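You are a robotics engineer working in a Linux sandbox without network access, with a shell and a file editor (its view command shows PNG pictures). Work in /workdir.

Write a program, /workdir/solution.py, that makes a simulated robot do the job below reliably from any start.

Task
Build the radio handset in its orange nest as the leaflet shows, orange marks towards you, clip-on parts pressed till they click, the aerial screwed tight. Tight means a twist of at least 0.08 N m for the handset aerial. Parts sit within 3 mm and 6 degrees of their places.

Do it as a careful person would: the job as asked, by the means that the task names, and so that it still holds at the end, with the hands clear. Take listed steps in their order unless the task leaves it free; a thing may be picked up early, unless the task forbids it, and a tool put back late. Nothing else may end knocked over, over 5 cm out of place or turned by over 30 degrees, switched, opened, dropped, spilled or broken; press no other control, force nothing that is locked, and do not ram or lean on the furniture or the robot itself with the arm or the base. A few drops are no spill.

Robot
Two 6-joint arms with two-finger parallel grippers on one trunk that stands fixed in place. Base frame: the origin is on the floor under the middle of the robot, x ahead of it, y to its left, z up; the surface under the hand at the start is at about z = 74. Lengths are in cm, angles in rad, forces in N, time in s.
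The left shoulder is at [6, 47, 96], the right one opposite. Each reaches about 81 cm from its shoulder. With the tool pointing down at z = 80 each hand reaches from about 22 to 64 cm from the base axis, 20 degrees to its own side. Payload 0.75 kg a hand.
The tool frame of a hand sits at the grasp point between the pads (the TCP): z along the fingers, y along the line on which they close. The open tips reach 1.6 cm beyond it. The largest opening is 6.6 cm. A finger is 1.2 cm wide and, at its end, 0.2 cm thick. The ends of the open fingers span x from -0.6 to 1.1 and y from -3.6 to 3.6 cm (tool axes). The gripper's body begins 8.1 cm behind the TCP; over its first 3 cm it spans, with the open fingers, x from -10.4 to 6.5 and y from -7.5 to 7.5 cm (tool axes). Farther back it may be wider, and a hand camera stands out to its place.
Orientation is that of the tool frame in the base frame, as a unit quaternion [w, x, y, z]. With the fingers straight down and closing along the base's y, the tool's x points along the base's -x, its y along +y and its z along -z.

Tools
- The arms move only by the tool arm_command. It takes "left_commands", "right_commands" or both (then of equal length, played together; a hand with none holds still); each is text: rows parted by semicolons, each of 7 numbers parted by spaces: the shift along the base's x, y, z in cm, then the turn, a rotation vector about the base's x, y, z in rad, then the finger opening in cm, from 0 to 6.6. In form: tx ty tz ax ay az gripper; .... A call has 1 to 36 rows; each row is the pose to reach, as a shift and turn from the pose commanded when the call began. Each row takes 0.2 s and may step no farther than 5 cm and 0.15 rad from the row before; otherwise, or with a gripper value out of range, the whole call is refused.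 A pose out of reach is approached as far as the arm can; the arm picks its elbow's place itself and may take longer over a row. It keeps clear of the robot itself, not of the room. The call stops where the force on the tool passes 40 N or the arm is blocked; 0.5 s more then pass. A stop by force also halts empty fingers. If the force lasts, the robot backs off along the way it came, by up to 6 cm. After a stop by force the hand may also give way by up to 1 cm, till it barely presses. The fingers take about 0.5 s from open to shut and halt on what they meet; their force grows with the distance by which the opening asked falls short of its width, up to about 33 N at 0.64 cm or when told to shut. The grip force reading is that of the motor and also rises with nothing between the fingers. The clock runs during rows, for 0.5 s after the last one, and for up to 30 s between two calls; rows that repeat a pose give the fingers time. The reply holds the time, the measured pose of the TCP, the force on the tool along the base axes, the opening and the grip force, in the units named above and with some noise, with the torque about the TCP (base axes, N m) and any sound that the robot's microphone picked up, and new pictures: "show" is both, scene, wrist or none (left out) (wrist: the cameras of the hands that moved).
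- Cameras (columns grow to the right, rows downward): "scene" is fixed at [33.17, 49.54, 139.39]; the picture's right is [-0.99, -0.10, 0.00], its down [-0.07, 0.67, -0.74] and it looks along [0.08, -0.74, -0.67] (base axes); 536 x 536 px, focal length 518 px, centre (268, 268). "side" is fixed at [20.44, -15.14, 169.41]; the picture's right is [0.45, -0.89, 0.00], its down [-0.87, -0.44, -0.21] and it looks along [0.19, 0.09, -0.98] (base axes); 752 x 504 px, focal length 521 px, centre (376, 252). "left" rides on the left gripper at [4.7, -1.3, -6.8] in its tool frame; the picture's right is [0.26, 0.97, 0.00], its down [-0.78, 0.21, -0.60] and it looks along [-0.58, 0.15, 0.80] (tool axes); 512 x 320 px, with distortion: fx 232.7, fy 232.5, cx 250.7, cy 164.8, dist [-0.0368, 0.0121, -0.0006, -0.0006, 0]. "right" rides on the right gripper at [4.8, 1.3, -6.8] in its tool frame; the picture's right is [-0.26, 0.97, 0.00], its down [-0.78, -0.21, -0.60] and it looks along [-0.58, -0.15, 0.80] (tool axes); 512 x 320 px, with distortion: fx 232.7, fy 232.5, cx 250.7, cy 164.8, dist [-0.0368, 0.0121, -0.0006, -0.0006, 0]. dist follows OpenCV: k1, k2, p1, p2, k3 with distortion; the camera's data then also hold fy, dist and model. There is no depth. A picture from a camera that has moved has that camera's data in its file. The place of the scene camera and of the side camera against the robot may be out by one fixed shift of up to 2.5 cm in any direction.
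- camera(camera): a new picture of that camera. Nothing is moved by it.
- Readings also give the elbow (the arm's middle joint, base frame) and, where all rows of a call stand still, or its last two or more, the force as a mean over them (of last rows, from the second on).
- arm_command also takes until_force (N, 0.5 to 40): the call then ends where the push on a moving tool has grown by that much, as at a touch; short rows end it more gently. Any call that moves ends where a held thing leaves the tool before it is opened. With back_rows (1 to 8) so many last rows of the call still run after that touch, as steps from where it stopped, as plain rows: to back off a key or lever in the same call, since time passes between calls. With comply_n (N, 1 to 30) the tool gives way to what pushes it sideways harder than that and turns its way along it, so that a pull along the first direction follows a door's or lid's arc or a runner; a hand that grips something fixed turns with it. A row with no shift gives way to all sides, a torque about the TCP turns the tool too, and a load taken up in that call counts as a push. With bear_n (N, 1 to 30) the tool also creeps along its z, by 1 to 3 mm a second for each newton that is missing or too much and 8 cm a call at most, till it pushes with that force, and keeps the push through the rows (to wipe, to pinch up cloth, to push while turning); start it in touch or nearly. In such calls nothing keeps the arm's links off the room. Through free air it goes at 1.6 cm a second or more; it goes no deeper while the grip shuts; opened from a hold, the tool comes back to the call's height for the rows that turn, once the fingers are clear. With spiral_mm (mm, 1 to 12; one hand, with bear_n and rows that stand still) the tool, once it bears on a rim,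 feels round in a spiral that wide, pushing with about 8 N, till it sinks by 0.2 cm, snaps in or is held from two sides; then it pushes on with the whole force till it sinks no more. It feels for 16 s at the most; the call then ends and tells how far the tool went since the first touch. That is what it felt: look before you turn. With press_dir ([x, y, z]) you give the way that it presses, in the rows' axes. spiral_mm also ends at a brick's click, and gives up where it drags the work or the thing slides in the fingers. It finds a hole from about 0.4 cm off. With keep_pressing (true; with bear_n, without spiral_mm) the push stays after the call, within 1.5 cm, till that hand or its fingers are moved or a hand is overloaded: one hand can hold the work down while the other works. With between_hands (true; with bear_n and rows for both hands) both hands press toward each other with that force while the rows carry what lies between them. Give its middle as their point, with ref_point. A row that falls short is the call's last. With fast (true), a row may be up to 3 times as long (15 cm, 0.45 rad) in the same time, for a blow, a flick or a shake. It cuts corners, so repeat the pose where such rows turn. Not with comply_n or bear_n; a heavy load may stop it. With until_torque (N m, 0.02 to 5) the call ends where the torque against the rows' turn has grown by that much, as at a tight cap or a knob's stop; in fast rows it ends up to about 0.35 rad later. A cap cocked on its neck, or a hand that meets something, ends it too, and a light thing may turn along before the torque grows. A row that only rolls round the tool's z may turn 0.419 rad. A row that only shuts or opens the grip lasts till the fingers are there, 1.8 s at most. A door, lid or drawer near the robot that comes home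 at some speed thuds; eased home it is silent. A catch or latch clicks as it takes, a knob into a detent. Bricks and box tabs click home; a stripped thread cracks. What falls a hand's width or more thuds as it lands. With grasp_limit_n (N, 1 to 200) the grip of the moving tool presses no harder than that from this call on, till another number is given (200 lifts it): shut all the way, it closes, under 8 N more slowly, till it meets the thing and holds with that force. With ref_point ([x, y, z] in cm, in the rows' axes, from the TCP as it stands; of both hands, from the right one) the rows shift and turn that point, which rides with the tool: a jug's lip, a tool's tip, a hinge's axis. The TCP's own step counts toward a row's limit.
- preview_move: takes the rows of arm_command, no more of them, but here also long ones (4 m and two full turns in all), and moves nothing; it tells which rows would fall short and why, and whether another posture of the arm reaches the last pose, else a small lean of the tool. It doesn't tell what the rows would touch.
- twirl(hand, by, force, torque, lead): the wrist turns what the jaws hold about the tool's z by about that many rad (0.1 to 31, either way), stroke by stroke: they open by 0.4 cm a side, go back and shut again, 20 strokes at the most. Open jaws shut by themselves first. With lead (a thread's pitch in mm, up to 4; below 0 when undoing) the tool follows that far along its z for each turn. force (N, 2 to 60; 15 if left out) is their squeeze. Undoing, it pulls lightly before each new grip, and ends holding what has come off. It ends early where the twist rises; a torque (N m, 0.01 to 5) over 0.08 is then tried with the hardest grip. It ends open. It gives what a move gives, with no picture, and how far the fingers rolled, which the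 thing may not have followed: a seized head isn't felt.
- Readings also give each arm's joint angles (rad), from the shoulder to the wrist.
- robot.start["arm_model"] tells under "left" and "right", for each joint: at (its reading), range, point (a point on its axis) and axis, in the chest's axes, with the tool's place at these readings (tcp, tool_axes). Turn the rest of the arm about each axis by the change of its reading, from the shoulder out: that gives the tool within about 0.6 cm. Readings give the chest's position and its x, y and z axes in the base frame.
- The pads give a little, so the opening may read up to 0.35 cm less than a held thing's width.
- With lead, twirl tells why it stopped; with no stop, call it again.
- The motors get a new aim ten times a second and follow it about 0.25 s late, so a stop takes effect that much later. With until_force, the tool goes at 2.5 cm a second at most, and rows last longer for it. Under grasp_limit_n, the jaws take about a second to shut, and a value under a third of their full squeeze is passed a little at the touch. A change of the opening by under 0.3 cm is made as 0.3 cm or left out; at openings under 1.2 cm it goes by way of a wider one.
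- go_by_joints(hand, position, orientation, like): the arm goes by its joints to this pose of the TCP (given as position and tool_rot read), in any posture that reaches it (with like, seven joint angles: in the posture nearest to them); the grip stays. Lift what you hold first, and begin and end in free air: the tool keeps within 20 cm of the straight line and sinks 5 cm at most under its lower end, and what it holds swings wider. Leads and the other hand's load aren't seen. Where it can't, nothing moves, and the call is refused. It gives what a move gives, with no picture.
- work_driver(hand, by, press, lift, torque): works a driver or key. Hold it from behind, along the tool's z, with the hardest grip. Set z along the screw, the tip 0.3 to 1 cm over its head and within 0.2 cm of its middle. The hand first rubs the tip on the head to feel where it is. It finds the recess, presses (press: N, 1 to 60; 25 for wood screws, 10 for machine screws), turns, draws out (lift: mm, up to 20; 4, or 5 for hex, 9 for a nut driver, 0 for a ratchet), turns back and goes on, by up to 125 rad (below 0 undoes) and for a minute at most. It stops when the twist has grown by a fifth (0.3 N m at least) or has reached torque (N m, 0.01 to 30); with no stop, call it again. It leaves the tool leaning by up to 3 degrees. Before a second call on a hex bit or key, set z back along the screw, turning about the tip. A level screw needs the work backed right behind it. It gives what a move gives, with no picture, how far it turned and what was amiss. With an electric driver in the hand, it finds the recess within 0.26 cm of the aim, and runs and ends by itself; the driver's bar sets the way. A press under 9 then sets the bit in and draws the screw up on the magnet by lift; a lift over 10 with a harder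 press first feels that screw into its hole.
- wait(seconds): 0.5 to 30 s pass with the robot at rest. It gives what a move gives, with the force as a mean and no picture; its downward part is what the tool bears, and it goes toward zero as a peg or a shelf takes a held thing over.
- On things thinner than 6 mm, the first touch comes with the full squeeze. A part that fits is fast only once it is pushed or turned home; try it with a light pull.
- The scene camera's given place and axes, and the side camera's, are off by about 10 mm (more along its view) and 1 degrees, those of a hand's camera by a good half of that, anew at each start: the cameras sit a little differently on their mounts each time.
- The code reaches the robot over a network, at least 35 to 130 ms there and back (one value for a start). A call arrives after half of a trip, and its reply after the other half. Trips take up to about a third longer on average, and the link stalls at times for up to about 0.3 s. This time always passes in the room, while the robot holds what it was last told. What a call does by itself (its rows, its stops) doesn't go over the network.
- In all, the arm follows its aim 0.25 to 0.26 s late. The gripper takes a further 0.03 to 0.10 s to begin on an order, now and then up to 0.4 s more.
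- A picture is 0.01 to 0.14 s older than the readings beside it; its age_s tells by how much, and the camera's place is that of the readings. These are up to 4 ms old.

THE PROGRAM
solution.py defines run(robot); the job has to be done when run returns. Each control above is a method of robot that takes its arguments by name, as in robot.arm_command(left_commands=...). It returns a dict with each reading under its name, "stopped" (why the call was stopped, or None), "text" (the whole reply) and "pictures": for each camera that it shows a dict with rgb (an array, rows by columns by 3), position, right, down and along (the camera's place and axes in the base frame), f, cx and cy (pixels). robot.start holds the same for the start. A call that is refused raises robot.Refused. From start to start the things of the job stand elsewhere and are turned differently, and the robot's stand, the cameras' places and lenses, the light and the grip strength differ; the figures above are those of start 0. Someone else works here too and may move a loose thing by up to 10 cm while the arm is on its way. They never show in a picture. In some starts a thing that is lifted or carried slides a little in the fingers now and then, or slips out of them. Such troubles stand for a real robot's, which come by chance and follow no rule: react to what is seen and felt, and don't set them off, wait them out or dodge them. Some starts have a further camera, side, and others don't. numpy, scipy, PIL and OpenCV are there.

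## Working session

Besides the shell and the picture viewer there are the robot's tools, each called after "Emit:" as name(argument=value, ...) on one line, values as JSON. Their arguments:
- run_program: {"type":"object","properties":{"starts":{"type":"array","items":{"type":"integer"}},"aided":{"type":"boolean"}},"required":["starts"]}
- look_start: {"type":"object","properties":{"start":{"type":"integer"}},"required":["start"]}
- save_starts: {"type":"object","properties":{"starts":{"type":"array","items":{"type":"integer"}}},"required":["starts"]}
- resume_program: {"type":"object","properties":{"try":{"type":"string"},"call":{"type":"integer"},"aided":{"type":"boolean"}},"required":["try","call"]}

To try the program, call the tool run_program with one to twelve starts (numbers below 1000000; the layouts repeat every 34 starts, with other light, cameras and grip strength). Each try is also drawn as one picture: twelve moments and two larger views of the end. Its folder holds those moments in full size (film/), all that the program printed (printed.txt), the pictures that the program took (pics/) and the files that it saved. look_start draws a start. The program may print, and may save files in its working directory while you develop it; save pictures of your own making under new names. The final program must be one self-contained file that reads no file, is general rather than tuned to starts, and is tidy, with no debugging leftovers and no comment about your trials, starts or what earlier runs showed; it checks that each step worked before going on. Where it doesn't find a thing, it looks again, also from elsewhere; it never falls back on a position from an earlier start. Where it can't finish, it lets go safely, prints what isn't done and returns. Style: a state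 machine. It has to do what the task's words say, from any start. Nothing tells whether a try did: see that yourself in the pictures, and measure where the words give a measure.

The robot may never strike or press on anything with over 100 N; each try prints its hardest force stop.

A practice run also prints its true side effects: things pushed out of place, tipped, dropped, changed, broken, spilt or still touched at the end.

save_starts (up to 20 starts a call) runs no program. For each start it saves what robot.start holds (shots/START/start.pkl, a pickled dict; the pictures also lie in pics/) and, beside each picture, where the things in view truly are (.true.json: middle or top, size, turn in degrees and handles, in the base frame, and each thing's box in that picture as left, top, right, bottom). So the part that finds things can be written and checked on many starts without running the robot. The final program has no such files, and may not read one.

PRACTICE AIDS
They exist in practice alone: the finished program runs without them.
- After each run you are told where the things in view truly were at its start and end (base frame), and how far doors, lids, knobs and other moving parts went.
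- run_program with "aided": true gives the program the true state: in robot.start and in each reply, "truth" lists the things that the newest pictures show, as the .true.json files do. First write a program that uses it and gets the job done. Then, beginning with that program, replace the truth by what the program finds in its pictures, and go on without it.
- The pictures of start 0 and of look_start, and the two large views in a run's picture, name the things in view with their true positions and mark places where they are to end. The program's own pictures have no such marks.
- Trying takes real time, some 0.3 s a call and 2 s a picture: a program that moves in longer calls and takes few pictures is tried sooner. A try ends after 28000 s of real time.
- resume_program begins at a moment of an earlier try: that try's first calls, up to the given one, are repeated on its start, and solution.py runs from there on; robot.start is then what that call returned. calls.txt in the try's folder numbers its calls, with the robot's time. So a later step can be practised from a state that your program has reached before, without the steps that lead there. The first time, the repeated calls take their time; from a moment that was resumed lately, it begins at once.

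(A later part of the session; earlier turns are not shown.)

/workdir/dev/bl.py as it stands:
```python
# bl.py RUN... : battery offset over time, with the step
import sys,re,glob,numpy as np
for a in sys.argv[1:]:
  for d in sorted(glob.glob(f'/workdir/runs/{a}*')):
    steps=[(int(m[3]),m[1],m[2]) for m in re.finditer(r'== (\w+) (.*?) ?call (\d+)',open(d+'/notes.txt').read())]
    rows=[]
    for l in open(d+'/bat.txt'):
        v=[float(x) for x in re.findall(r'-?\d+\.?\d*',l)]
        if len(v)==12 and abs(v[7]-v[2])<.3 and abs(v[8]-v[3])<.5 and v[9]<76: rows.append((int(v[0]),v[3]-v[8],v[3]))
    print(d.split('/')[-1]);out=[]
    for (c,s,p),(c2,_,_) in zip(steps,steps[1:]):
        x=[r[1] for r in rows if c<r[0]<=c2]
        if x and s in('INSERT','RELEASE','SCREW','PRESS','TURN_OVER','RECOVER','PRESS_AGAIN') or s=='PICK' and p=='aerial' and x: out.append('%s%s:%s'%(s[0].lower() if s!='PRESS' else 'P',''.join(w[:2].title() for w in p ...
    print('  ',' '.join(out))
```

Emit:
run_program(starts=[103,107,111,114,128,130], aided=true)

```text
start 103: the program ran to its end; ended at 1040 s after 334 calls; force stops 0; side effects: none; picture: runs/049_start103/film.png
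truly, at the start (base frame, cm): handset case middle [34.2, 0.8, 74.8], turned -108.0 degrees; nine-volt battery middle [45.4, -33.3, 74.8], turned -144.0 degrees; circuit board middle [45.5, 15.8, 74.8], turned -108.0 degrees; radio crystal middle [38.5, -17.0, 74.4], turned 138.0 degrees; green power button middle [36.5, -12.7, 74.6], turned 180.0 degrees; blue stick unit middle [30.4, -29.2, 75.3], turned -85.0 degrees; yellow stick unit middle [37.0, -29.5, 75.3], turned -155.0 degrees; handset cover middle [58.0, -9.2, 76.0], turned -88.0 degrees; handset aerial middle [51.0, -24.9, 78.5], turned -107.0 degrees; red lamp lens middle [57.2, 3.9, 74.7], turned -132.0 degrees; blue thumb cap middle [56.2, -20.5, 74.7], turned 14.0 degrees; yellow thumb cap middle [52.5, -11.4, 74.7], turned -165.0 degrees; new white gear middle [40.2, 30.5, 75.1], turned -90.0 degrees
truly, at the end (base frame, cm): handset case middle [46.6, -8.1, 75.4], turned -90.0 degrees; nine-volt battery middle [46.6, -8.1, 75.8], turned -90.0 degrees; circuit board middle [46.6, -8.1, 76.6], turned -90.0 degrees; radio crystal middle [47.7, -8.1, 77.7], turned 90.0 degrees; green power button middle [45.3, -9.2, 78.3], turned 159.0 degrees; blue stick unit middle [46.6, -3.9, 78.6], turned 180.0 degrees; yellow stick unit middle [46.6, -12.3, 78.6], turned 180.0 degrees; handset cover middle [46.6, -8.1, 77.8], turned -90.0 degrees; handset aerial middle [48.1, -8.1, 83.5], turned -151.0 degrees; red lamp lens middle [45.2, -6.8, 79.7], turned -103.0 degrees; blue thumb cap middle [46.6, -3.9, 80.3], turned -18.0 degrees; yellow thumb cap middle [46.6, -12.3, 80.3], turned 133.0 degrees; red thumb nut middle [47.2, 47.0, 80.3], turned -90.0 degrees; clear bridge middle [47.2, 47.0, 79.1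], turned -90.0 degrees; blue gear middle [47.2, 47.0, 76.8], turned -90.0 degrees; green gear middle [47.2, 40.9, 76.2], turned -90.0 degrees
The handset is built.

start 107: the program ran to its end; ended at 1154 s after 366 calls; force stops 0; side effects: none; picture: runs/049_start107/film.png
truly, at the start (base frame, cm): handset case middle [47.5, -20.3, 74.8], turned 109.0 degrees; nine-volt battery middle [59.0, 15.0, 74.8], turned -46.0 degrees; circuit board middle [37.0, 35.0, 74.8], turned 81.0 degrees; radio crystal middle [34.9, 12.0, 74.4], turned 34.0 degrees; green power button middle [49.5, 25.3, 74.6], turned -120.0 degrees; blue stick unit middle [34.4, 0.7, 75.3], turned -43.0 degrees; yellow stick unit middle [42.1, -5.0, 75.3], turned 57.0 degrees; handset cover middle [62.1, 3.6, 76.0], turned 95.0 degrees; handset aerial middle [57.2, -19.8, 78.5], turned -61.0 degrees; red lamp lens middle [52.7, 17.9, 74.7], turned 141.0 degrees; blue thumb cap middle [56.1, -11.1, 74.7], turned 170.0 degrees; yellow thumb cap middle [62.1, -22.8, 74.7], turned 6.0 degrees; new white gear middle [45.2, 40.5, 75.1], turned -90.0 degrees
truly, at the end (base frame, cm): handset case middle [51.6, 1.9, 75.4], turned -90.0 degrees; nine-volt battery middle [51.6, 1.9, 75.8], turned -90.0 degrees; circuit board middle [51.6, 1.9, 76.6], turned -90.0 degrees; radio crystal middle [52.7, 1.9, 77.7], turned 90.0 degrees; green power button middle [50.3, 0.8, 78.3], turned 103.0 degrees; blue stick unit middle [51.7, 6.1, 78.6], turned 180.0 degrees; yellow stick unit middle [51.6, -2.3, 78.6], turned -90.0 degrees; handset cover middle [51.6, 1.9, 77.8], turned -90.0 degrees; handset aerial middle [53.1, 1.9, 83.5], turned 39.0 degrees; red lamp lens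 middle [50.2, 3.2, 79.7], turned 95.0 degrees; blue thumb cap middle [51.7, 6.1, 80.3], turned 128.0 degrees; yellow thumb cap middle [51.6, -2.3, 80.3], turned 67.0 degrees; new white gear middle [45.2, 40.5, 75.1], turned -90.0 degrees; clear bridge middle [52.2, 57.0, 79.1], turned -90.0 degrees; green gear middle [52.2, 50.9, 76.2], turned -90.0 degrees; orange gear middle [52.2, 54.2, 75.9], turned -90.0 degrees
Setback in VERIFY: the case is not home
The handset is built.

start 111: the program ran to its end; ended at 1673 s after 542 calls; force stops 0; side effects: none; picture: runs/049_start111/film.png
truly, at the start (base frame, cm): handset case middle [35.2, 3.5, 74.8], turned -127.0 degrees; nine-volt battery middle [37.6, -18.0, 74.8], turned -111.0 degrees; circuit board middle [53.3, 20.6, 74.8], turned -137.0 degrees; radio crystal middle [34.9, -8.1, 74.4], turned 33.0 degrees; green power button middle [56.4, 11.8, 74.6], turned -42.0 degrees; blue stick unit middle [46.6, 10.5, 75.3], turned 14.0 degrees; yellow stick unit middle [50.5, -23.6, 75.3], turned -133.0 degrees; handset cover middle [58.8, -5.6, 76.0], turned -79.0 degrees; handset aerial middle [58.8, -18.5, 78.5], turned -102.0 degrees; red lamp lens middle [30.0, 20.8, 74.7], turned -32.0 degrees; blue thumb cap middle [29.2, -20.5, 74.7], turned -77.0 degrees; yellow thumb cap middle [50.2, -18.4, 74.7], turned 176.0 degrees; new white gear middle [40.2, 35.5, 75.1], turned -90.0 degrees; green gear middle [47.2, 45.9, 76.2], turned -90.0 degrees
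truly, at the end (base frame, cm): handset case middle [47.2, -4.1, 75.8], turned -38.0 degrees; nine-volt battery middle [47.5, -4.3, 76.2], turned -38.0 degrees; circuit board middle [47.2, -4.1, 77.0], turned -38.0 degrees; radio crystal middle [47.9, -3.2, 78.1], turned 141.0 degrees; green power button middle [47.2, -5.8, 78.7], turned -132.0 degrees; blue stick unit middle [43.9, -1.5, 79.0], turned -128.0 degrees; yellow stick unit middle [50.5, -6.7, 79.0], turned -38.0 degrees; handset cover middle [47.2, -4.1, 78.2], turned -39.0 degrees; handset aerial middle [48.1, -2.9, 83.9], turned 54.0 degrees; red lamp lens middle [30.0, 20.8, 74.7], turned -32.0 degrees; blue thumb cap middle [29.2, -20.5, 74.7], turned -77.0 degrees; yellow thumb cap middle [50.2, -18.4, 74.7], turned 176.0 degrees; red thumb nut middle [47.2, 52.0, 80.3], turned -90.0 degrees; new white gear middle [40.2, 35.5, 75.1], turned -90.0 degrees; clear bridge middle [47.2, 52.0, 79.1], turned -90.0 degrees; green gear middle [47.2, 45.9, 76.2], turned -90.0 degrees
Setback in VERIFY: the aerial is not home
Setback in SCREW: the fingers lost the aerial
Setback in SCREW: the fingers lost the aerial
Setback in PICK: the aerial is not where it was
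Setback in VERIFY: the aerial is not home
Setback in INSERT: the right arm was stopped: stopped in row 5 (right hand): the held thing left the tool; the commanded pose is now the measured one
Setback in SCREW: the right arm was stopped: stopped in row 10 (right hand): the held thing left the tool; the commanded pose is now the measured one
Not fitted: aerial, lens, blue cap, yellow cap.

start 114: the program ran to its end; ended at 1676 s after 492 calls; force stops 0; side effects: none; picture: runs/049_start114/film.png
truly, at the start (base frame, cm): handset case middle [39.0, -31.7, 74.8], turned -175.0 degrees; nine-volt battery middle [52.1, -29.3, 74.8], turned 103.0 degrees; circuit board middle [36.0, 17.5, 74.8], turned -133.0 degrees; radio crystal middle [51.2, -22.5, 74.4], turned -74.0 degrees; green power button middle [45.0, 6.6, 74.6], turned -58.0 degrees; blue stick unit middle [40.7, -16.3, 75.3], turned -69.0 degrees; yellow stick unit middle [34.1, -11.0, 75.3], turned -106.0 degrees; handset cover middle [57.8, -9.9, 76.0], turned 84.0 degrees; handset aerial middle [57.1, -23.1, 78.5], turned -119.0 degrees; red lamp lens middle [57.1, 1.7, 74.7], turned -178.0 degrees; blue thumb cap middle [38.5, 6.8, 74.7], turned 39.0 degrees; yellow thumb cap middle [46.9, -24.9, 74.7], turned 76.0 degrees; new white gear middle [40.2, 30.5, 75.1], turned -90.0 degrees; green gear middle [47.2, 40.9, 76.2], turned -90.0 degrees
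truly, at the end (base frame, cm): handset case middle [46.8, -7.9, 75.4], turned -90.0 degrees; nine-volt battery middle [46.8, -7.9, 75.8], turned -90.0 degrees; circuit board middle [46.8, -7.9, 76.6], turned -90.0 degrees; radio crystal middle [47.9, -7.9, 77.7], turned 90.0 degrees; green power button middle [45.5, -9.0, 78.3], turned 160.0 degrees; blue stick unit middle [46.8, -3.7, 78.6], turned -180.0 degrees; yellow stick unit middle [46.8, -12.1, 78.6], turned -90.0 degrees; handset cover middle [46.8, -7.9, 77.8], turned -90.0 degrees; handset aerial middle [48.3, -7.9, 83.5], turned -108.0 degrees; red lamp lens middle [45.4, -6.6, 79.7], turned -148.0 degrees; blue thumb cap middle [46.8, -3.7, 80.3], turned -22.0 degrees; yellow thumb cap middle [65.2, -16.4, 74.9], turned -23.0 degrees; red thumb nut middle [47.2, 47.0, 80.3], turned -90.0 degrees; clear bridge middle [47.2, 47.0, 79.1], turned -90.0 degrees; blue gear middle [47.2, 47.0, 76.8], turned -90.0 degrees; green gear middle [47.2, 40.9, 76.2], turned -90.0 degrees
The yellow stick is not where it was thought to be.
Setback in VERIFY: the yellow cap is not home
Setback in VERIFY: the yellow cap is not home
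Setback in PICK: the yellow cap is not where it was
The yellow cap is not where it was thought to be.
The yellow cap cannot be taken from where it seems to be.
The yellow cap cannot be taken from where it seems to be.
The yellow cap cannot be taken from where it seems to be.
The yellow cap cannot be taken from where it seems to be.
Not fitted: yellow cap.

start 128: the program ran to its end; ended at 1668 s after 425 calls; force stops 0; side effects: none; picture: runs/049_start128/film.png
truly, at the start (base frame, cm): handset case middle [42.9, 21.4, 74.8], turned -143.0 degrees; nine-volt battery middle [35.2, 8.5, 74.8], turned -85.0 degrees; circuit board middle [47.5, 11.0, 74.8], turned -1.0 degrees; radio crystal middle [53.2, -21.4, 74.4], turned 31.0 degrees; green power button middle [40.3, -13.1, 74.6], turned -100.0 degrees; blue stick unit middle [32.0, -7.8, 75.3], turned 92.0 degrees; yellow stick unit middle [35.4, -0.3, 75.3], turned 15.0 degrees; handset cover middle [61.0, -3.7, 76.0], turned -90.0 degrees; handset aerial middle [57.7, -18.4, 78.5], turned -117.0 degrees; red lamp lens middle [29.6, 9.6, 74.7], turned 35.0 degrees; blue thumb cap middle [39.4, -19.3, 74.7], turned -36.0 degrees; yellow thumb cap middle [44.7, -22.8, 74.7], turned -137.0 degrees; new white gear middle [40.2, 35.5, 75.1], turned -90.0 degrees
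truly, at the end (base frame, cm): handset case middle [46.6, -3.0, 75.4], turned -90.0 degrees; nine-volt battery middle [46.6, -3.0, 75.8], turned -90.0 degrees; circuit board middle [46.6, -3.0, 76.6], turned -90.0 degrees; radio crystal middle [33.8, -16.4, 74.4], turned 13.0 degrees; green power button middle [40.3, -13.1, 74.6], turned -100.0 degrees; blue stick unit middle [32.0, -7.8, 75.3], turned 92.0 degrees; yellow stick unit middle [35.4, -0.3, 75.3], turned 15.0 degrees; handset cover middle [61.0, -3.7, 76.0], turned -90.0 degrees; handset aerial middle [58.7, -18.1, 78.5], turned -115.0 degrees; red lamp lens middle [29.6, 9.6, 74.7], turned 35.0 degrees; blue thumb cap middle [39.4, -19.3, 74.7], turned -36.0 degrees; yellow thumb cap middle [44.7, -22.8, 74.7], turned -137.0 degrees; clear bridge middle [47.2, 52.0, 79.1], turned -90.0 degrees; new white gear middle [40.2, 35.5, 75.1], turned -90.0 degrees; blue gear middle [47.2, 52.0, 76.8], turned -90.0 degrees; orange gear middle [47.2, 49.2, 75.9], turned -90.0 degrees
Setback in PICK: the fingers did not close on the crystal
Setback in PICK: the fingers did not close on the crystal
Setback in PICK: the fingers did not close on the crystal
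The crystal cannot be taken from where it seems to be.
Setback in PICK: the fingers did not close on the aerial
The crystal is not where it was thought to be.
Setback in PICK: the fingers did not close on the aerial
The crystal is not where it was thought to be.
Setback in PICK: the fingers did not close on the crystal
Setback in PICK: the crystal is not where it was
Setback in PICK: the crystal is not where it was
The crystal cannot be taken from where it seems to be.
Setback in SEARCH: row 1 steps farther than a row can; nothing moved
Setback in SEARCH: the right arm was stopped: stopped in row 3 (right hand): the arm was blocked; the commanded pose is now the measured one
Setback in INSERT: the crystal is held up well short of its seat
Setback in INSERT: the crystal is held up well short of its seat
Setback in INSERT: the crystal is held up well short of its seat
Setback in INSERT: the crystal is held up well short of its seat
Setback in PICK: the fingers did not close on the crystal
Not fitted: crystal, button, blue stick, yellow stick, cover, aerial, lens, blue cap, yellow cap.

start 130: the program ran to its end; ended at 1131 s after 356 calls; force stops 0; side effects: none; picture: runs/049_start130/film.png
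truly, at the start (base frame, cm): handset case middle [36.7, 15.4, 74.8], turned 95.0 degrees; nine-volt battery middle [41.4, -37.3, 74.8], turned 0.0 degrees; circuit board middle [41.1, -1.2, 74.8], turned 105.0 degrees; radio crystal middle [59.1, -23.6, 74.4], turned -11.0 degrees; green power button middle [48.7, 9.2, 74.6], turned 6.0 degrees; blue stick unit middle [32.6, -15.0, 75.3], turned -123.0 degrees; yellow stick unit middle [45.3, -25.6, 75.3], turned -26.0 degrees; handset cover middle [53.5, 17.2, 76.0], turned -11.0 degrees; handset aerial middle [60.6, -12.2, 78.5], turned -90.0 degrees; red lamp lens middle [51.6, 5.7, 74.7], turned -50.0 degrees; blue thumb cap middle [39.0, -11.6, 74.7], turned -139.0 degrees; yellow thumb cap middle [61.6, -7.3, 74.7], turned -60.0 degrees; new white gear middle [45.2, 30.5, 75.1], turned -90.0 degrees
truly, at the end (base frame, cm): handset case middle [51.6, -8.0, 75.4], turned -90.0 degrees; nine-volt battery middle [51.7, -8.1, 75.8], turned -90.0 degrees; circuit board middle [51.6, -8.0, 76.6], turned -90.0 degrees; green power button middle [50.3, -9.1, 78.3], turned -132.0 degrees; blue stick unit middle [51.6, -3.8, 78.6], turned 180.0 degrees; yellow stick unit middle [51.6, -12.2, 78.6], turned -90.0 degrees; handset cover middle [51.6, -8.0, 77.8], turned -90.0 degrees; handset aerial middle [53.1, -8.0, 83.5], turned -75.0 degrees; red lamp lens middle [50.2, -6.7, 79.7], turned -80.0 degrees; blue thumb cap middle [51.6, -3.8, 80.3], turned -60.0 degrees; yellow thumb cap middle [51.6, -12.2, 80.3], turned -92.0 degrees; clear bridge middle [52.2, 47.0, 79.1], turned -90.0 degrees; new white gear middle [45.2, 30.5, 75.1], turned -90.0 degrees; gearbox case middle [52.2, 47.0, 77.6], turned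 -90.0 degrees; green cell middle [48.5, -71.2, 76.1], turned -50.0 degrees; green cell middle [54.7, -71.2, 76.1], turned 30.0 degrees
Setback in PICK: the case has left the fingers
Setback in RECOVER: the right arm was stopped: stopped in row 1 (right hand): the held thing left the tool; the commanded pose is now the measured one
Setback in PICK: the crystal is not where it was
The handset is built.
```

```bash
cd /workdir/dev; python3 sm.py 049; python3 bl.py 049; grep -v "^   \[v\|   see" ../runs/049_start111/notes.txt | awk '/== LOCATE aerial/{f=1} f' | cut -c1-150 | head -90
```

```text
049_start103 t 1030 cpu 306 ca:1/1 ba:1/1 bo:1/1 cr:3/15T bu:1/1 blst:1/1 yest:2/1 co:1/1 ae:2/1@19.7 le:1/1 blca:1/1 yeca:1/1
     c332 The handset is built.
049_start107 t 1144 cpu 328 ca:3/2 ba:1/1 bo:1/3 cr:3/2T bu:1/1 blst:2/1 yest:2/1 co:2/1 ae:2/1@20.1 le:1/1 blca:1/1 yeca:1/1
     c34 VERIFY: the case is not home
     c364 The handset is built.
049_start111 t 1663 cpu 486 ca:1/1 ba:1/1 bo:1/1 cr:1/1 co:2/1 bu:2/1 blst:2/1 yest:1/1 ae:16/9 !![-1.2, 1.2, 0.4] yaw -44 tilt 0S !![0.6, 0.4, 0.2] yaw 179 tilt 3S@2.1
     c253 VERIFY: the aerial is not home
     c275 SCREW: the fingers lost the aerial
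     c328 SCREW: the fingers lost the aerial
     c404 PICK: the aerial is not where it was
     c478 VERIFY: the aerial is not home
     c487  STOP stopped in row 5 (right hand): the held thing left the tool; the comm
     c487 INSERT: the right arm was stopped: stopped in row 5 (right hand): the held 
     c514  STOP stopped in row 10 (right hand): the held thing left the tool; the com
     c514 SCREW: the right arm was stopped: stopped in row 10 (right hand): the held 
     c540 Not fitted: aerial, lens, blue cap, yellow cap.
049_start114 t 1667 cpu 452 ca:1/1 ba:1/1 bo:1/2 cr:3/3ST yest:2/1 bu:2/1 blst:1/1 co:2/1 ae:2/1@19.9 le:1/1 blca:1/1 yeca:3/21P !![-0.7, -0.8, -0.5] yaw 109 tilt 74P !![-2.0, -0.3, -0.4] yaw 152 tilt 90SSSSSSS
     c86 The yellow stick is not where it was thought to be.
     c350 VERIFY: the yellow cap is not home
     c411 VERIFY: the yellow cap is not home
     c415 PICK: the yellow cap is not where it was
     c417 The yellow cap is not where it was thought to be.
     c436 The yellow cap cannot be taken from where it seems to be.
     c454 The yellow cap cannot be taken from where it seems to be.
     c472 The yellow cap cannot be taken from where it seems to be.
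     c490 The yellow cap cannot be taken from where it seems to be.
     c490 Not fitted: yellow cap.
049_start128 t 1662 cpu 680 ca:1/1 ba:1/1 bo:1/1 cr:16/25TSSSSSSSST ae:2/0
     c94 PICK: the fingers did not close on the crystal
     c104 PICK: the fingers did not close on the crystal
     c114 PICK: the fingers did not close on the crystal
     c124 The crystal cannot be taken from where it seems to be.
     c140 PICK: the fingers did not close on the aerial
     c149 The crystal is not where it was thought to be.
     c169 PICK: the fingers did not close on the aerial
     c178 The crystal is not where it was thought to be.
     c197 PICK: the fingers did not close on the crystal
     c207 PICK: the crystal is not where it was
     c210 PICK: the crystal is not where it was
     c213 The crystal cannot be taken from where it seems to be.
049_start130 t 1124 cpu 338 ca:3/1S yeca:2/1 ba:1/1 bo:1/1 cr:5/5T bu:2/1 blst:1/1 yest:1/1 co:1/1P ae:2/1@19.9 le:1/1 blca:1/1
     c44 PICK: the case has left the fingers
     c50  STOP stopped in row 1 (right hand): the held thing left the tool; the comm
     c50 RECOVER: the right arm was stopped: stopped in row 1 (right hand): the held
     c98 PICK: the crystal is not where it was
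     c354 The handset is built.
049_start103
   iBa:20 rBa:011 iBo:11010 rBo:000 iCr:00100000 tCr:000000 iCr:0100000112122221221111000111001 rCr:111 iBu:1100 rBu:000 iBlSt:00000 rBlSt:000 iYeSt:00000100 rYeSt:111 iCo:111110--- rCo:--- pAe:----- iAe:---- rAe:--- pAe:----0 sAe:00000000000000-00000-0000--0-00-000-00-00000-00-0 rAe:0-00 iLe:00000 rLe:000 iBlCa:000000 rBlCa:000 iYeCa:00000 rYeCa:000
049_start107
   iBa:120 rBa:000 iBo:00000---00 rBo:000 iCr:0000000 tCr:000000 iCr:00-0 rCr:000 iBu:00-0 rBu:000 iBlSt:00--- rBlSt:--- pBlSt:----0 iYeSt:00-- rYeSt:000 iCo:0000000 rCo:--- pAe:----- iAe:---0 rAe:000 pAe:00000 sAe:00-00-0000000000-000000000-0-1111110010000-000001100 rAe:1111 iLe:1111 rLe:000 iBlCa:00000 rBlCa:011 iYeCa:000000 rYeCa:000
049_start111
   iBa:330 rBa:000 iBo:000000 rBo:000 iCr:00000 rCr:011 iBu:1101 rBu:111 iBlSt:111011 rBlSt:111 iYeSt:1111 rYeSt:111 iCo:1110000 rCo:111 pAe:111111 iAe:11110 rAe:111 pAe:1110 sAe:00111111111111111111111011111111111111111000100 pAe:-----
049_start114
   iBa:220 rBa:000 iBo:000000--0 rBo:000 iCr:00----0 tCr:0000000 iCr:000----- rCr:000 pCr:000000 iBu:00011 rBu:111 iBlSt:10000 rBlSt:000 iYeSt:0-000 rYeSt:000 iCo:00000000 rCo:000 pAe:000000 iAe:000 rAe:000 pAe:0000 sAe:00010-000-00011111-00000-00011110110000011111 rAe:1000 iLe:00001 rLe:111 iBlCa:1111 rBlCa:111 iYeCa:1111111 rYeCa:100 PYeCa:00011111 rYeCa:1 iYeCa:11111000000001001100000000000000000000000000000 rYeCa:000 PYeCa:0000 rYeCa:0 rYeCa:0
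049_start128
   iBa:320 rBa:000 iBo:000000 rBo:000 iCr:0000--- tCr:000000 pAe:00000000 rAe:0 pAe:00000000 rAe:0 rCr:0 iCr:000000000000--- tCr:000000 iCr:0000000000000000000 rCr:0000000 iCr:00 rCr:000000 iCr:0000000000000000000 rCr:000000 iCr:00000000000000 rCr:000000
049_start130
   iBa:- rBa:00 iBo:000-- rBo:--- rCr:- iCr:---00000000 tCr:111111 iCr:1100011 rCr:011 iBu:1111 rBu:111 iBlSt:11111 rBlSt:111 iYeSt:11111 rYeSt:111 iCo:111111111111 rCo:111 PCo:111111 pAe:111111 iAe:111 rAe:111 pAe:1111 sAe:1111111111111011111111111111111111111111111111 rAe:1111 iLe:11111 rLe:111 iBlCa:1111 rBlCa:111 iYeCa:1122 rYeCa:111
== LOCATE aerial call 176 t 606 cpu 238
   inspect aerial 0.84 0.86 0.69 [-0.   -0.01  0.    0.11 -0.05 -0.12]
== PLAN aerial call 177 t 612 cpu 240
   plan aerial [('right', 1.2, 15)]
== PICK aerial call 177 t 612 cpu 242
   miss [-0.01  0.02  0.1 ]
   width 1.86 of 1.9 miss [0.06 0.08 0.11] 28.0
== INSERT aerial call 183 t 630 cpu 244
   vantage [0.8 2.9 0. ]
   peck [0. 0.] [-0.01  0.01  0.59] [-0.05  0.03  0.37] [8.7 7.7 9.3] False 1.86
== RELEASE aerial call 188 t 650 cpu 249
   seated off [-0.    0.01 -0.   -0.   -0.1   0.1 ]
== LOCATE aerial call 191 t 654 cpu 251
   inspect aerial 0.87 0.92 0.62 [-0.   -0.01 -0.01 -0.05 -0.02 -0.03]
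== PLAN aerial call 192 t 658 cpu 254
   plan aerial [('right', 3.7, -15)]
== PICK aerial call 192 t 658 cpu 254
   miss [-0.04 -0.08  0.05]
   width 1.86 of 1.9 miss [ 0.01 -0.05  0.01] 27.7
== SCREW aerial call 196 t 673 cpu 256
   sweep 0.7000000000000002 -0.7
   stroke 0.7 0.7 [-0.07  0.1  -0.04  0.12] [0. 0. 0. 0.]  
   back [-0.03 -0.36  0.32]
   stroke 1.4 2.1 [-0.11  0.13  0.33  0.11] [0. 0. 0. 0.]  
   back [-0.08 -0.21  0.2 ]
   stroke 1.39 3.5 [-0.16  0.14  0.2   0.09] [-0.07  0.03  0.05 -0.02]  
   back [ 0.02 -0.26  0.22]
   stroke 1.39 4.9 [-0.17  0.12  0.13  0.09] [-0.06 -0.01 -0.07 -0.02]  
   back [-0.07 -0.24  0.11]
   stroke 1.39 6.3 [-0.23  0.14  0.04  0.06] [-0.09  0.02 -0.13 -0.04]  
   back [ 0.05 -0.28 -0.01]
   stroke 1.4 7.7 [-0.28  0.13 -0.08  0.09] [-0.12  0.   -0.21  0.  ]  
   back [-0.13 -0.27  0.01]
   stroke 1.39 9.1 [-0.22  0.12  0.04  0.09] [-0.05 -0.01 -0.09  0.  ]  
   back [ 0.1  -0.31  0.03]
   stroke 1.39 10.5 [-0.24  0.13 -0.01  0.05] [-0.02 -0.   -0.05 -0.04]  
   back [-0.01 -0.14  0.03]
   stroke 1.4 11.9 [-0.07  0.14  0.04  0.1 ] [0.16 0.01 0.01 0.01]  
   back [-0.03 -0.14 -0.01]
   stroke 1.39 13.2 [-0.18  0.12 -0.02  0.14] [ 0.05 -0.01 -0.06  0.05]  
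   back [-0.   -0.3   0.02]
   stroke 1.39 14.6 [-0.25  0.12 -0.09  0.09] [-0.03 -0.01 -0.08  0.  ]  
   back [-0.06 -0.19  0.04]
   stroke 1.4 16.0 [-0.16  0.14 -0.01  0.1 ] [ 0.07  0.02 -0.    0.01]  
   back [ 0.14 -0.27 -0.06]
   stroke 1.39 17.4 [-0.28  0.14 -0.09  0.1 ] [-0.1   0.01 -0.08  0.  ]  
   back [-0.01 -0.29  0.02]
   stroke 1.39 18.8 [-0.19  0.14 -0.1   0.02] [-0.01 -0.   -0.08 -0.08]  
   back [-0.13 -0.16 -0.44]
   STOP stopped in row 4 (right hand): the torque grew by the amount asked; the commanded pose is 
   stroke 0.29 19.1 [-0.12  0.07  0.01 -0.21] [ 0.08 -0.07  0.1  -0.31] firm balked
   back [-0.38  0.04 -0.46]
   STOP stopped in row 4 (right hand): the torque grew by the amount asked; the commanded pose is 
   stroke 0.39 19.5 [ 0.18  0.07  0.07 -0.14] [ 0.37 -0.07  0.16 -0.24] firm balked
   back [-0.15  0.08 -0.29]
   STOP stopped in row 6 (right hand): the torque grew by the amount asked; the commanded pose is 
   stroke 0.5 20.0 [-0.97  1.17  0.19 -0.11] [-0.78  1.03  0.28 -0.21] firm balked
== RELEASE aerial call 249 t 812 cpu 259
   seated off [-0.01 -0.02 -0.   -0.65  1.3   0.07]
== VERIFY aerial call 253 t 820 cpu 262
>> Setback in VERIFY: the aerial is not home
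   truth [46.9, -1.8, 83.9] -44.0 0
== RECOVER aerial call 255 t 831 cpu 269
== LOCATE aerial call 255 t 831 cpu 269
   inspect aerial 0.95 0.94 0.69 [ 0.    0.    0.   -0.02  0.02 -0.04]
== PLAN aerial call 256 t 835 cpu 271
   plan aerial [('right', 1.3, 15)]
== PICK aerial call 256 t 835 cpu 272
   miss [ 0.06 -0.02 -0.01]
   width 1.84 of 1.9 miss [ 0.11  0.01 -0.03] 27.6
== INSERT aerial call 262 t 854 cpu 276
   vantage [0.8 2.9 0. ]
   peck [0. 0.] [-0.16 -0.09  0.4 ] [-0.21 -0.2   0.1 ] [-0.8 -0.9  7. ] False 1.84
== RELEASE aerial call 267 t 874 cpu 280
   seated off [-0.    0.01 -0.    0.06 -0.18  0.11]
== LOCATE aerial call 270 t 878 cpu 282
   inspect aerial 0.85 0.87 0.56 [ 0.   -0.01 -0.01 -0.02  0.01 -0.01]
== PLAN aerial call 271 t 882 cpu 284
   plan aerial [('right', 3.6, -15)]
== PICK aerial call 271 t 882 cpu 285
   miss [-0.01 -0.06 -0.01]
   width 1.88 of 1.9 miss [0.06 0.04 0.01] 28.2
== SCREW aerial call 275 t 898 cpu 289
   sweep 0.7000000000000002 -0.7
   stroke 0.68 20.7 [-0.53  0.47 -0.11  0.24] [0. 0. 0. 0.]  
   back [-0.06 -0.13 -0.15]
   stroke 0.67 21.3 [-1.01  1.01 -0.16  0.23] [0. 0. 0. 0.] firm 
   back [-0.3   0.16 -0.16]
   stroke 0.68 22.0 [-0.63  0.81  0.11  0.14] [0. 0. 0. 0.] firm 
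   back [ 0.14 -0.5  -0.13]
```

```bash
cd /workdir/dev; awk '$1>=236 && $1<=252' ../runs/049_start111/bat.txt; awk '/^# 240 /{f=1} /^# 250 /{f=0} f' ../runs/049_start111/replies.txt | grep -v "^left\|elbow\|^$" | cut -c1-170
```

```text
236 792.0 arm_ (46.8, -2.9, 75.4, -90.0, 0) (46.8, -3.0, 75.8, -90.0, 0)
237 794.7 arm_ (46.8, -2.9, 75.4, -90.0, 0) (46.8, -3.0, 75.8, -90.0, 0)
238 795.5 arm_ (46.8, -3.0, 75.4, -90.0, 0) (46.7, -3.0, 75.8, -90.0, 0)
239 796.8 arm_ (46.8, -3.1, 75.5, -90.0, 1) (46.8, -3.1, 75.9, -90.0, 1)
240 798.5 arm_ (46.7, -3.0, 75.4, -90.0, 0) (46.7, -3.0, 75.8, -90.0, 0)
241 800.4 arm_ (46.7, -2.9, 75.4, -90.0, 0) (46.7, -3.0, 75.8, -90.0, 0)
242 801.3 arm_ (46.7, -3.0, 75.4, -90.0, 0) (46.7, -3.0, 75.8, -90.0, 0)
243 802.2 arm_ (46.7, -3.0, 75.4, -90.0, 0) (46.7, -3.0, 75.8, -90.0, 0)
244 803.2 arm_ (46.7, -3.1, 75.6, -90.0, 2) (46.8, -3.1, 76.1, -90.0, 2)
245 805.4 arm_ (46.5, -3.0, 75.6, -92.0, 4) (46.6, -3.0, 76.0, -92.0, 4)
246 807.6 arm_ (46.2, -3.1, 75.6, -90.0, 4) (46.3, -3.1, 76.1, -89.0, 4)
247 808.3 arm_ (46.2, -3.1, 75.6, -89.0, 4) (46.2, -3.1, 76.1, -89.0, 4)
248 809.3 arm_ (46.3, -3.1, 75.7, -90.0, 4) (46.4, -3.1, 76.1, -90.0, 4)
249 811.7 arm_ (45.5, -1.5, 75.9, -104.0, 3) (45.6, -1.5, 76.3, -104.0, 3)
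250 812.5 arm_ (45.6, -1.4, 75.9, -104.0, 3) (45.6, -1.5, 76.3, -104.0, 3)
251 814.6 arm_ (45.4, -1.3, 75.8, -104.0, 0) (45.4, -1.4, 76.2, -104.0, 0)
252 816.0 arm_ (45.4, -1.4, 75.8, -104.0, 0) (45.4, -1.5, 76.2, -104.0, 0)
# 240 arm_command {'grasp_limit_n': 25, 'until_torque': np.float64(0.14)} 
t: 798.5
right_position: [48.09, -3.39, 81.15]
right_tool_rot: [0.114, -0.225, 0.967, 0.038]
right_wrist_force: [-0.4, -0.3, 0.8]
right_ft_torque: [-0.08, -0.01, -0.21]
right_width: 1.88
right_gripper_force: 26.0
right_joint angles: [0.826, 0.916, 0.0, 0.96, -0.075, 1.037, 0.398]
right joints allow a turn about the tool's z of: [2.618, -3.316]
stopped in row 4 (right hand): the torque grew by the amount asked; the commanded pose is now the measured one
# 241 arm_command {} 
t: 800.4
right_position: [47.86, -3.4, 80.7]
right_tool_rot: [0.105, -0.37, 0.921, 0.057]
right_wrist_force: [8.6, 10.4, -1.1]
right_ft_torque: [-0.09, 0.0, -0.06]
right_width: 2.68
right_gripper_force: 0.1
right_joint angles: [0.799, 0.909, 0.0, 0.988, 0.023, 1.007, 0.026]
right joints allow a turn about the tool's z of: [2.967, -2.967]
# 242 arm_command {} 
t: 801.3
right_position: [48.08, -3.81, 80.82]
right_tool_rot: [0.105, -0.368, 0.922, 0.055]
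right_wrist_force: [12.4, 14.4, -3.4]
right_ft_torque: [-0.02, 0.08, -0.03]
right_width: 2.68
right_gripper_force: 0.0
right_joint angles: [0.792, 0.902, 0.0, 0.997, 0.019, 1.005, 0.024]
right joints allow a turn about the tool's z of: [2.967, -2.967]
# 243 arm_command {} 
t: 802.2
right_position: [48.33, -3.7, 81.21]
right_tool_rot: [0.112, -0.366, 0.922, 0.056]
right_wrist_force: [2.2, 2.9, -4.2]
right_ft_torque: [0.01, -0.06, 0.01]
right_width: 2.68
right_gripper_force: 0.0
right_joint angles: [0.792, 0.897, 0.0, 0.997, 0.016, 0.998, 0.03]
right joints allow a turn about the tool's z of: [2.967, -2.967]
# 244 arm_command {'grasp_limit_n': 25} 
t: 803.2
right_position: [48.17, -3.62, 81.39]
right_tool_rot: [0.109, -0.366, 0.923, 0.057]
right_wrist_force: [-5.3, -4.7, 0.5]
right_mean force: [-1.69, -0.72, -0.74]
right_ft_torque: [0.12, -0.11, -0.07]
right_width: 1.86
right_gripper_force: 22.8
right_joint angles: [0.794, 0.895, 0.0, 0.991, 0.019, 1.011, 0.03]
right joints allow a turn about the tool's z of: [2.967, -2.967]
# 245 arm_command {'grasp_limit_n': 25, 'until_torque': np.float64(0.14)} 
t: 805.4
right_position: [48.37, -3.39, 81.2]
right_tool_rot: [0.117, -0.179, 0.976, 0.031]
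right_wrist_force: [0.8, 1.5, -0.3]
right_ft_torque: [-0.02, -0.03, -0.14]
right_width: 1.88
right_gripper_force: 23.0
right_joint angles: [0.831, 0.929, 0.0, 0.932, -0.106, 1.058, 0.508]
right joints allow a turn about the tool's z of: [2.443, -3.491]
stopped in row 4 (right hand): the torque grew by the amount asked; the commanded pose is now the measured one
# 246 arm_command {} 
t: 807.6
right_position: [48.07, -3.37, 80.87]
right_tool_rot: [0.111, -0.366, 0.922, 0.057]
right_wrist_force: [10.3, 12.4, -2.5]
right_ft_torque: [0.04, -0.05, -0.09]
right_width: 2.7
right_gripper_force: 0.2
right_joint angles: [0.799, 0.904, 0.0, 0.995, 0.016, 0.993, 0.037]
right joints allow a turn about the tool's z of: [2.967, -2.967]
# 247 arm_command {} 
t: 808.3
right_position: [48.14, -3.57, 81.1]
right_tool_rot: [0.11, -0.366, 0.922, 0.056]
right_wrist_force: [5.6, 8.0, -5.1]
right_ft_torque: [0.04, -0.01, -0.15]
right_width: 2.68
right_gripper_force: 0.0
right_joint angles: [0.796, 0.899, 0.0, 0.995, 0.016, 1.002, 0.033]
right joints allow a turn about the tool's z of: [2.967, -2.967]
# 248 arm_command {'grasp_limit_n': 25} 
t: 809.3
right_position: [48.05, -3.49, 81.22]
right_tool_rot: [0.109, -0.368, 0.922, 0.057]
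right_wrist_force: [2.6, 4.5, 0.7]
right_mean force: [3.26, 4.89, -1.04]
right_ft_torque: [0.1, -0.09, -0.06]
right_width: 1.88
right_gripper_force: 23.4
right_joint angles: [0.798, 0.897, 0.0, 0.995, 0.019, 1.004, 0.03]
right joints allow a turn about the tool's z of: [2.967, -2.967]
# 249 arm_command {'grasp_limit_n': 25, 'until_torque': np.float64(0.14)} 
t: 811.7
right_position: [47.23, -2.3, 81.32]
right_tool_rot: [0.118, -0.128, 0.984, 0.027]
right_wrist_force: [3.5, 4.6, 0.0]
right_ft_torque: [-0.14, 0.01, -0.11]
right_width: 1.88
right_gripper_force: 22.7
right_joint angles: [0.864, 0.939, 0.0, 0.909, -0.131, 1.086, 0.654]
right joints allow a turn about the tool's z of: [2.269, -3.665]
stopped in row 6 (right hand): the torque grew by the amount asked; the commanded pose is now the measured one
```

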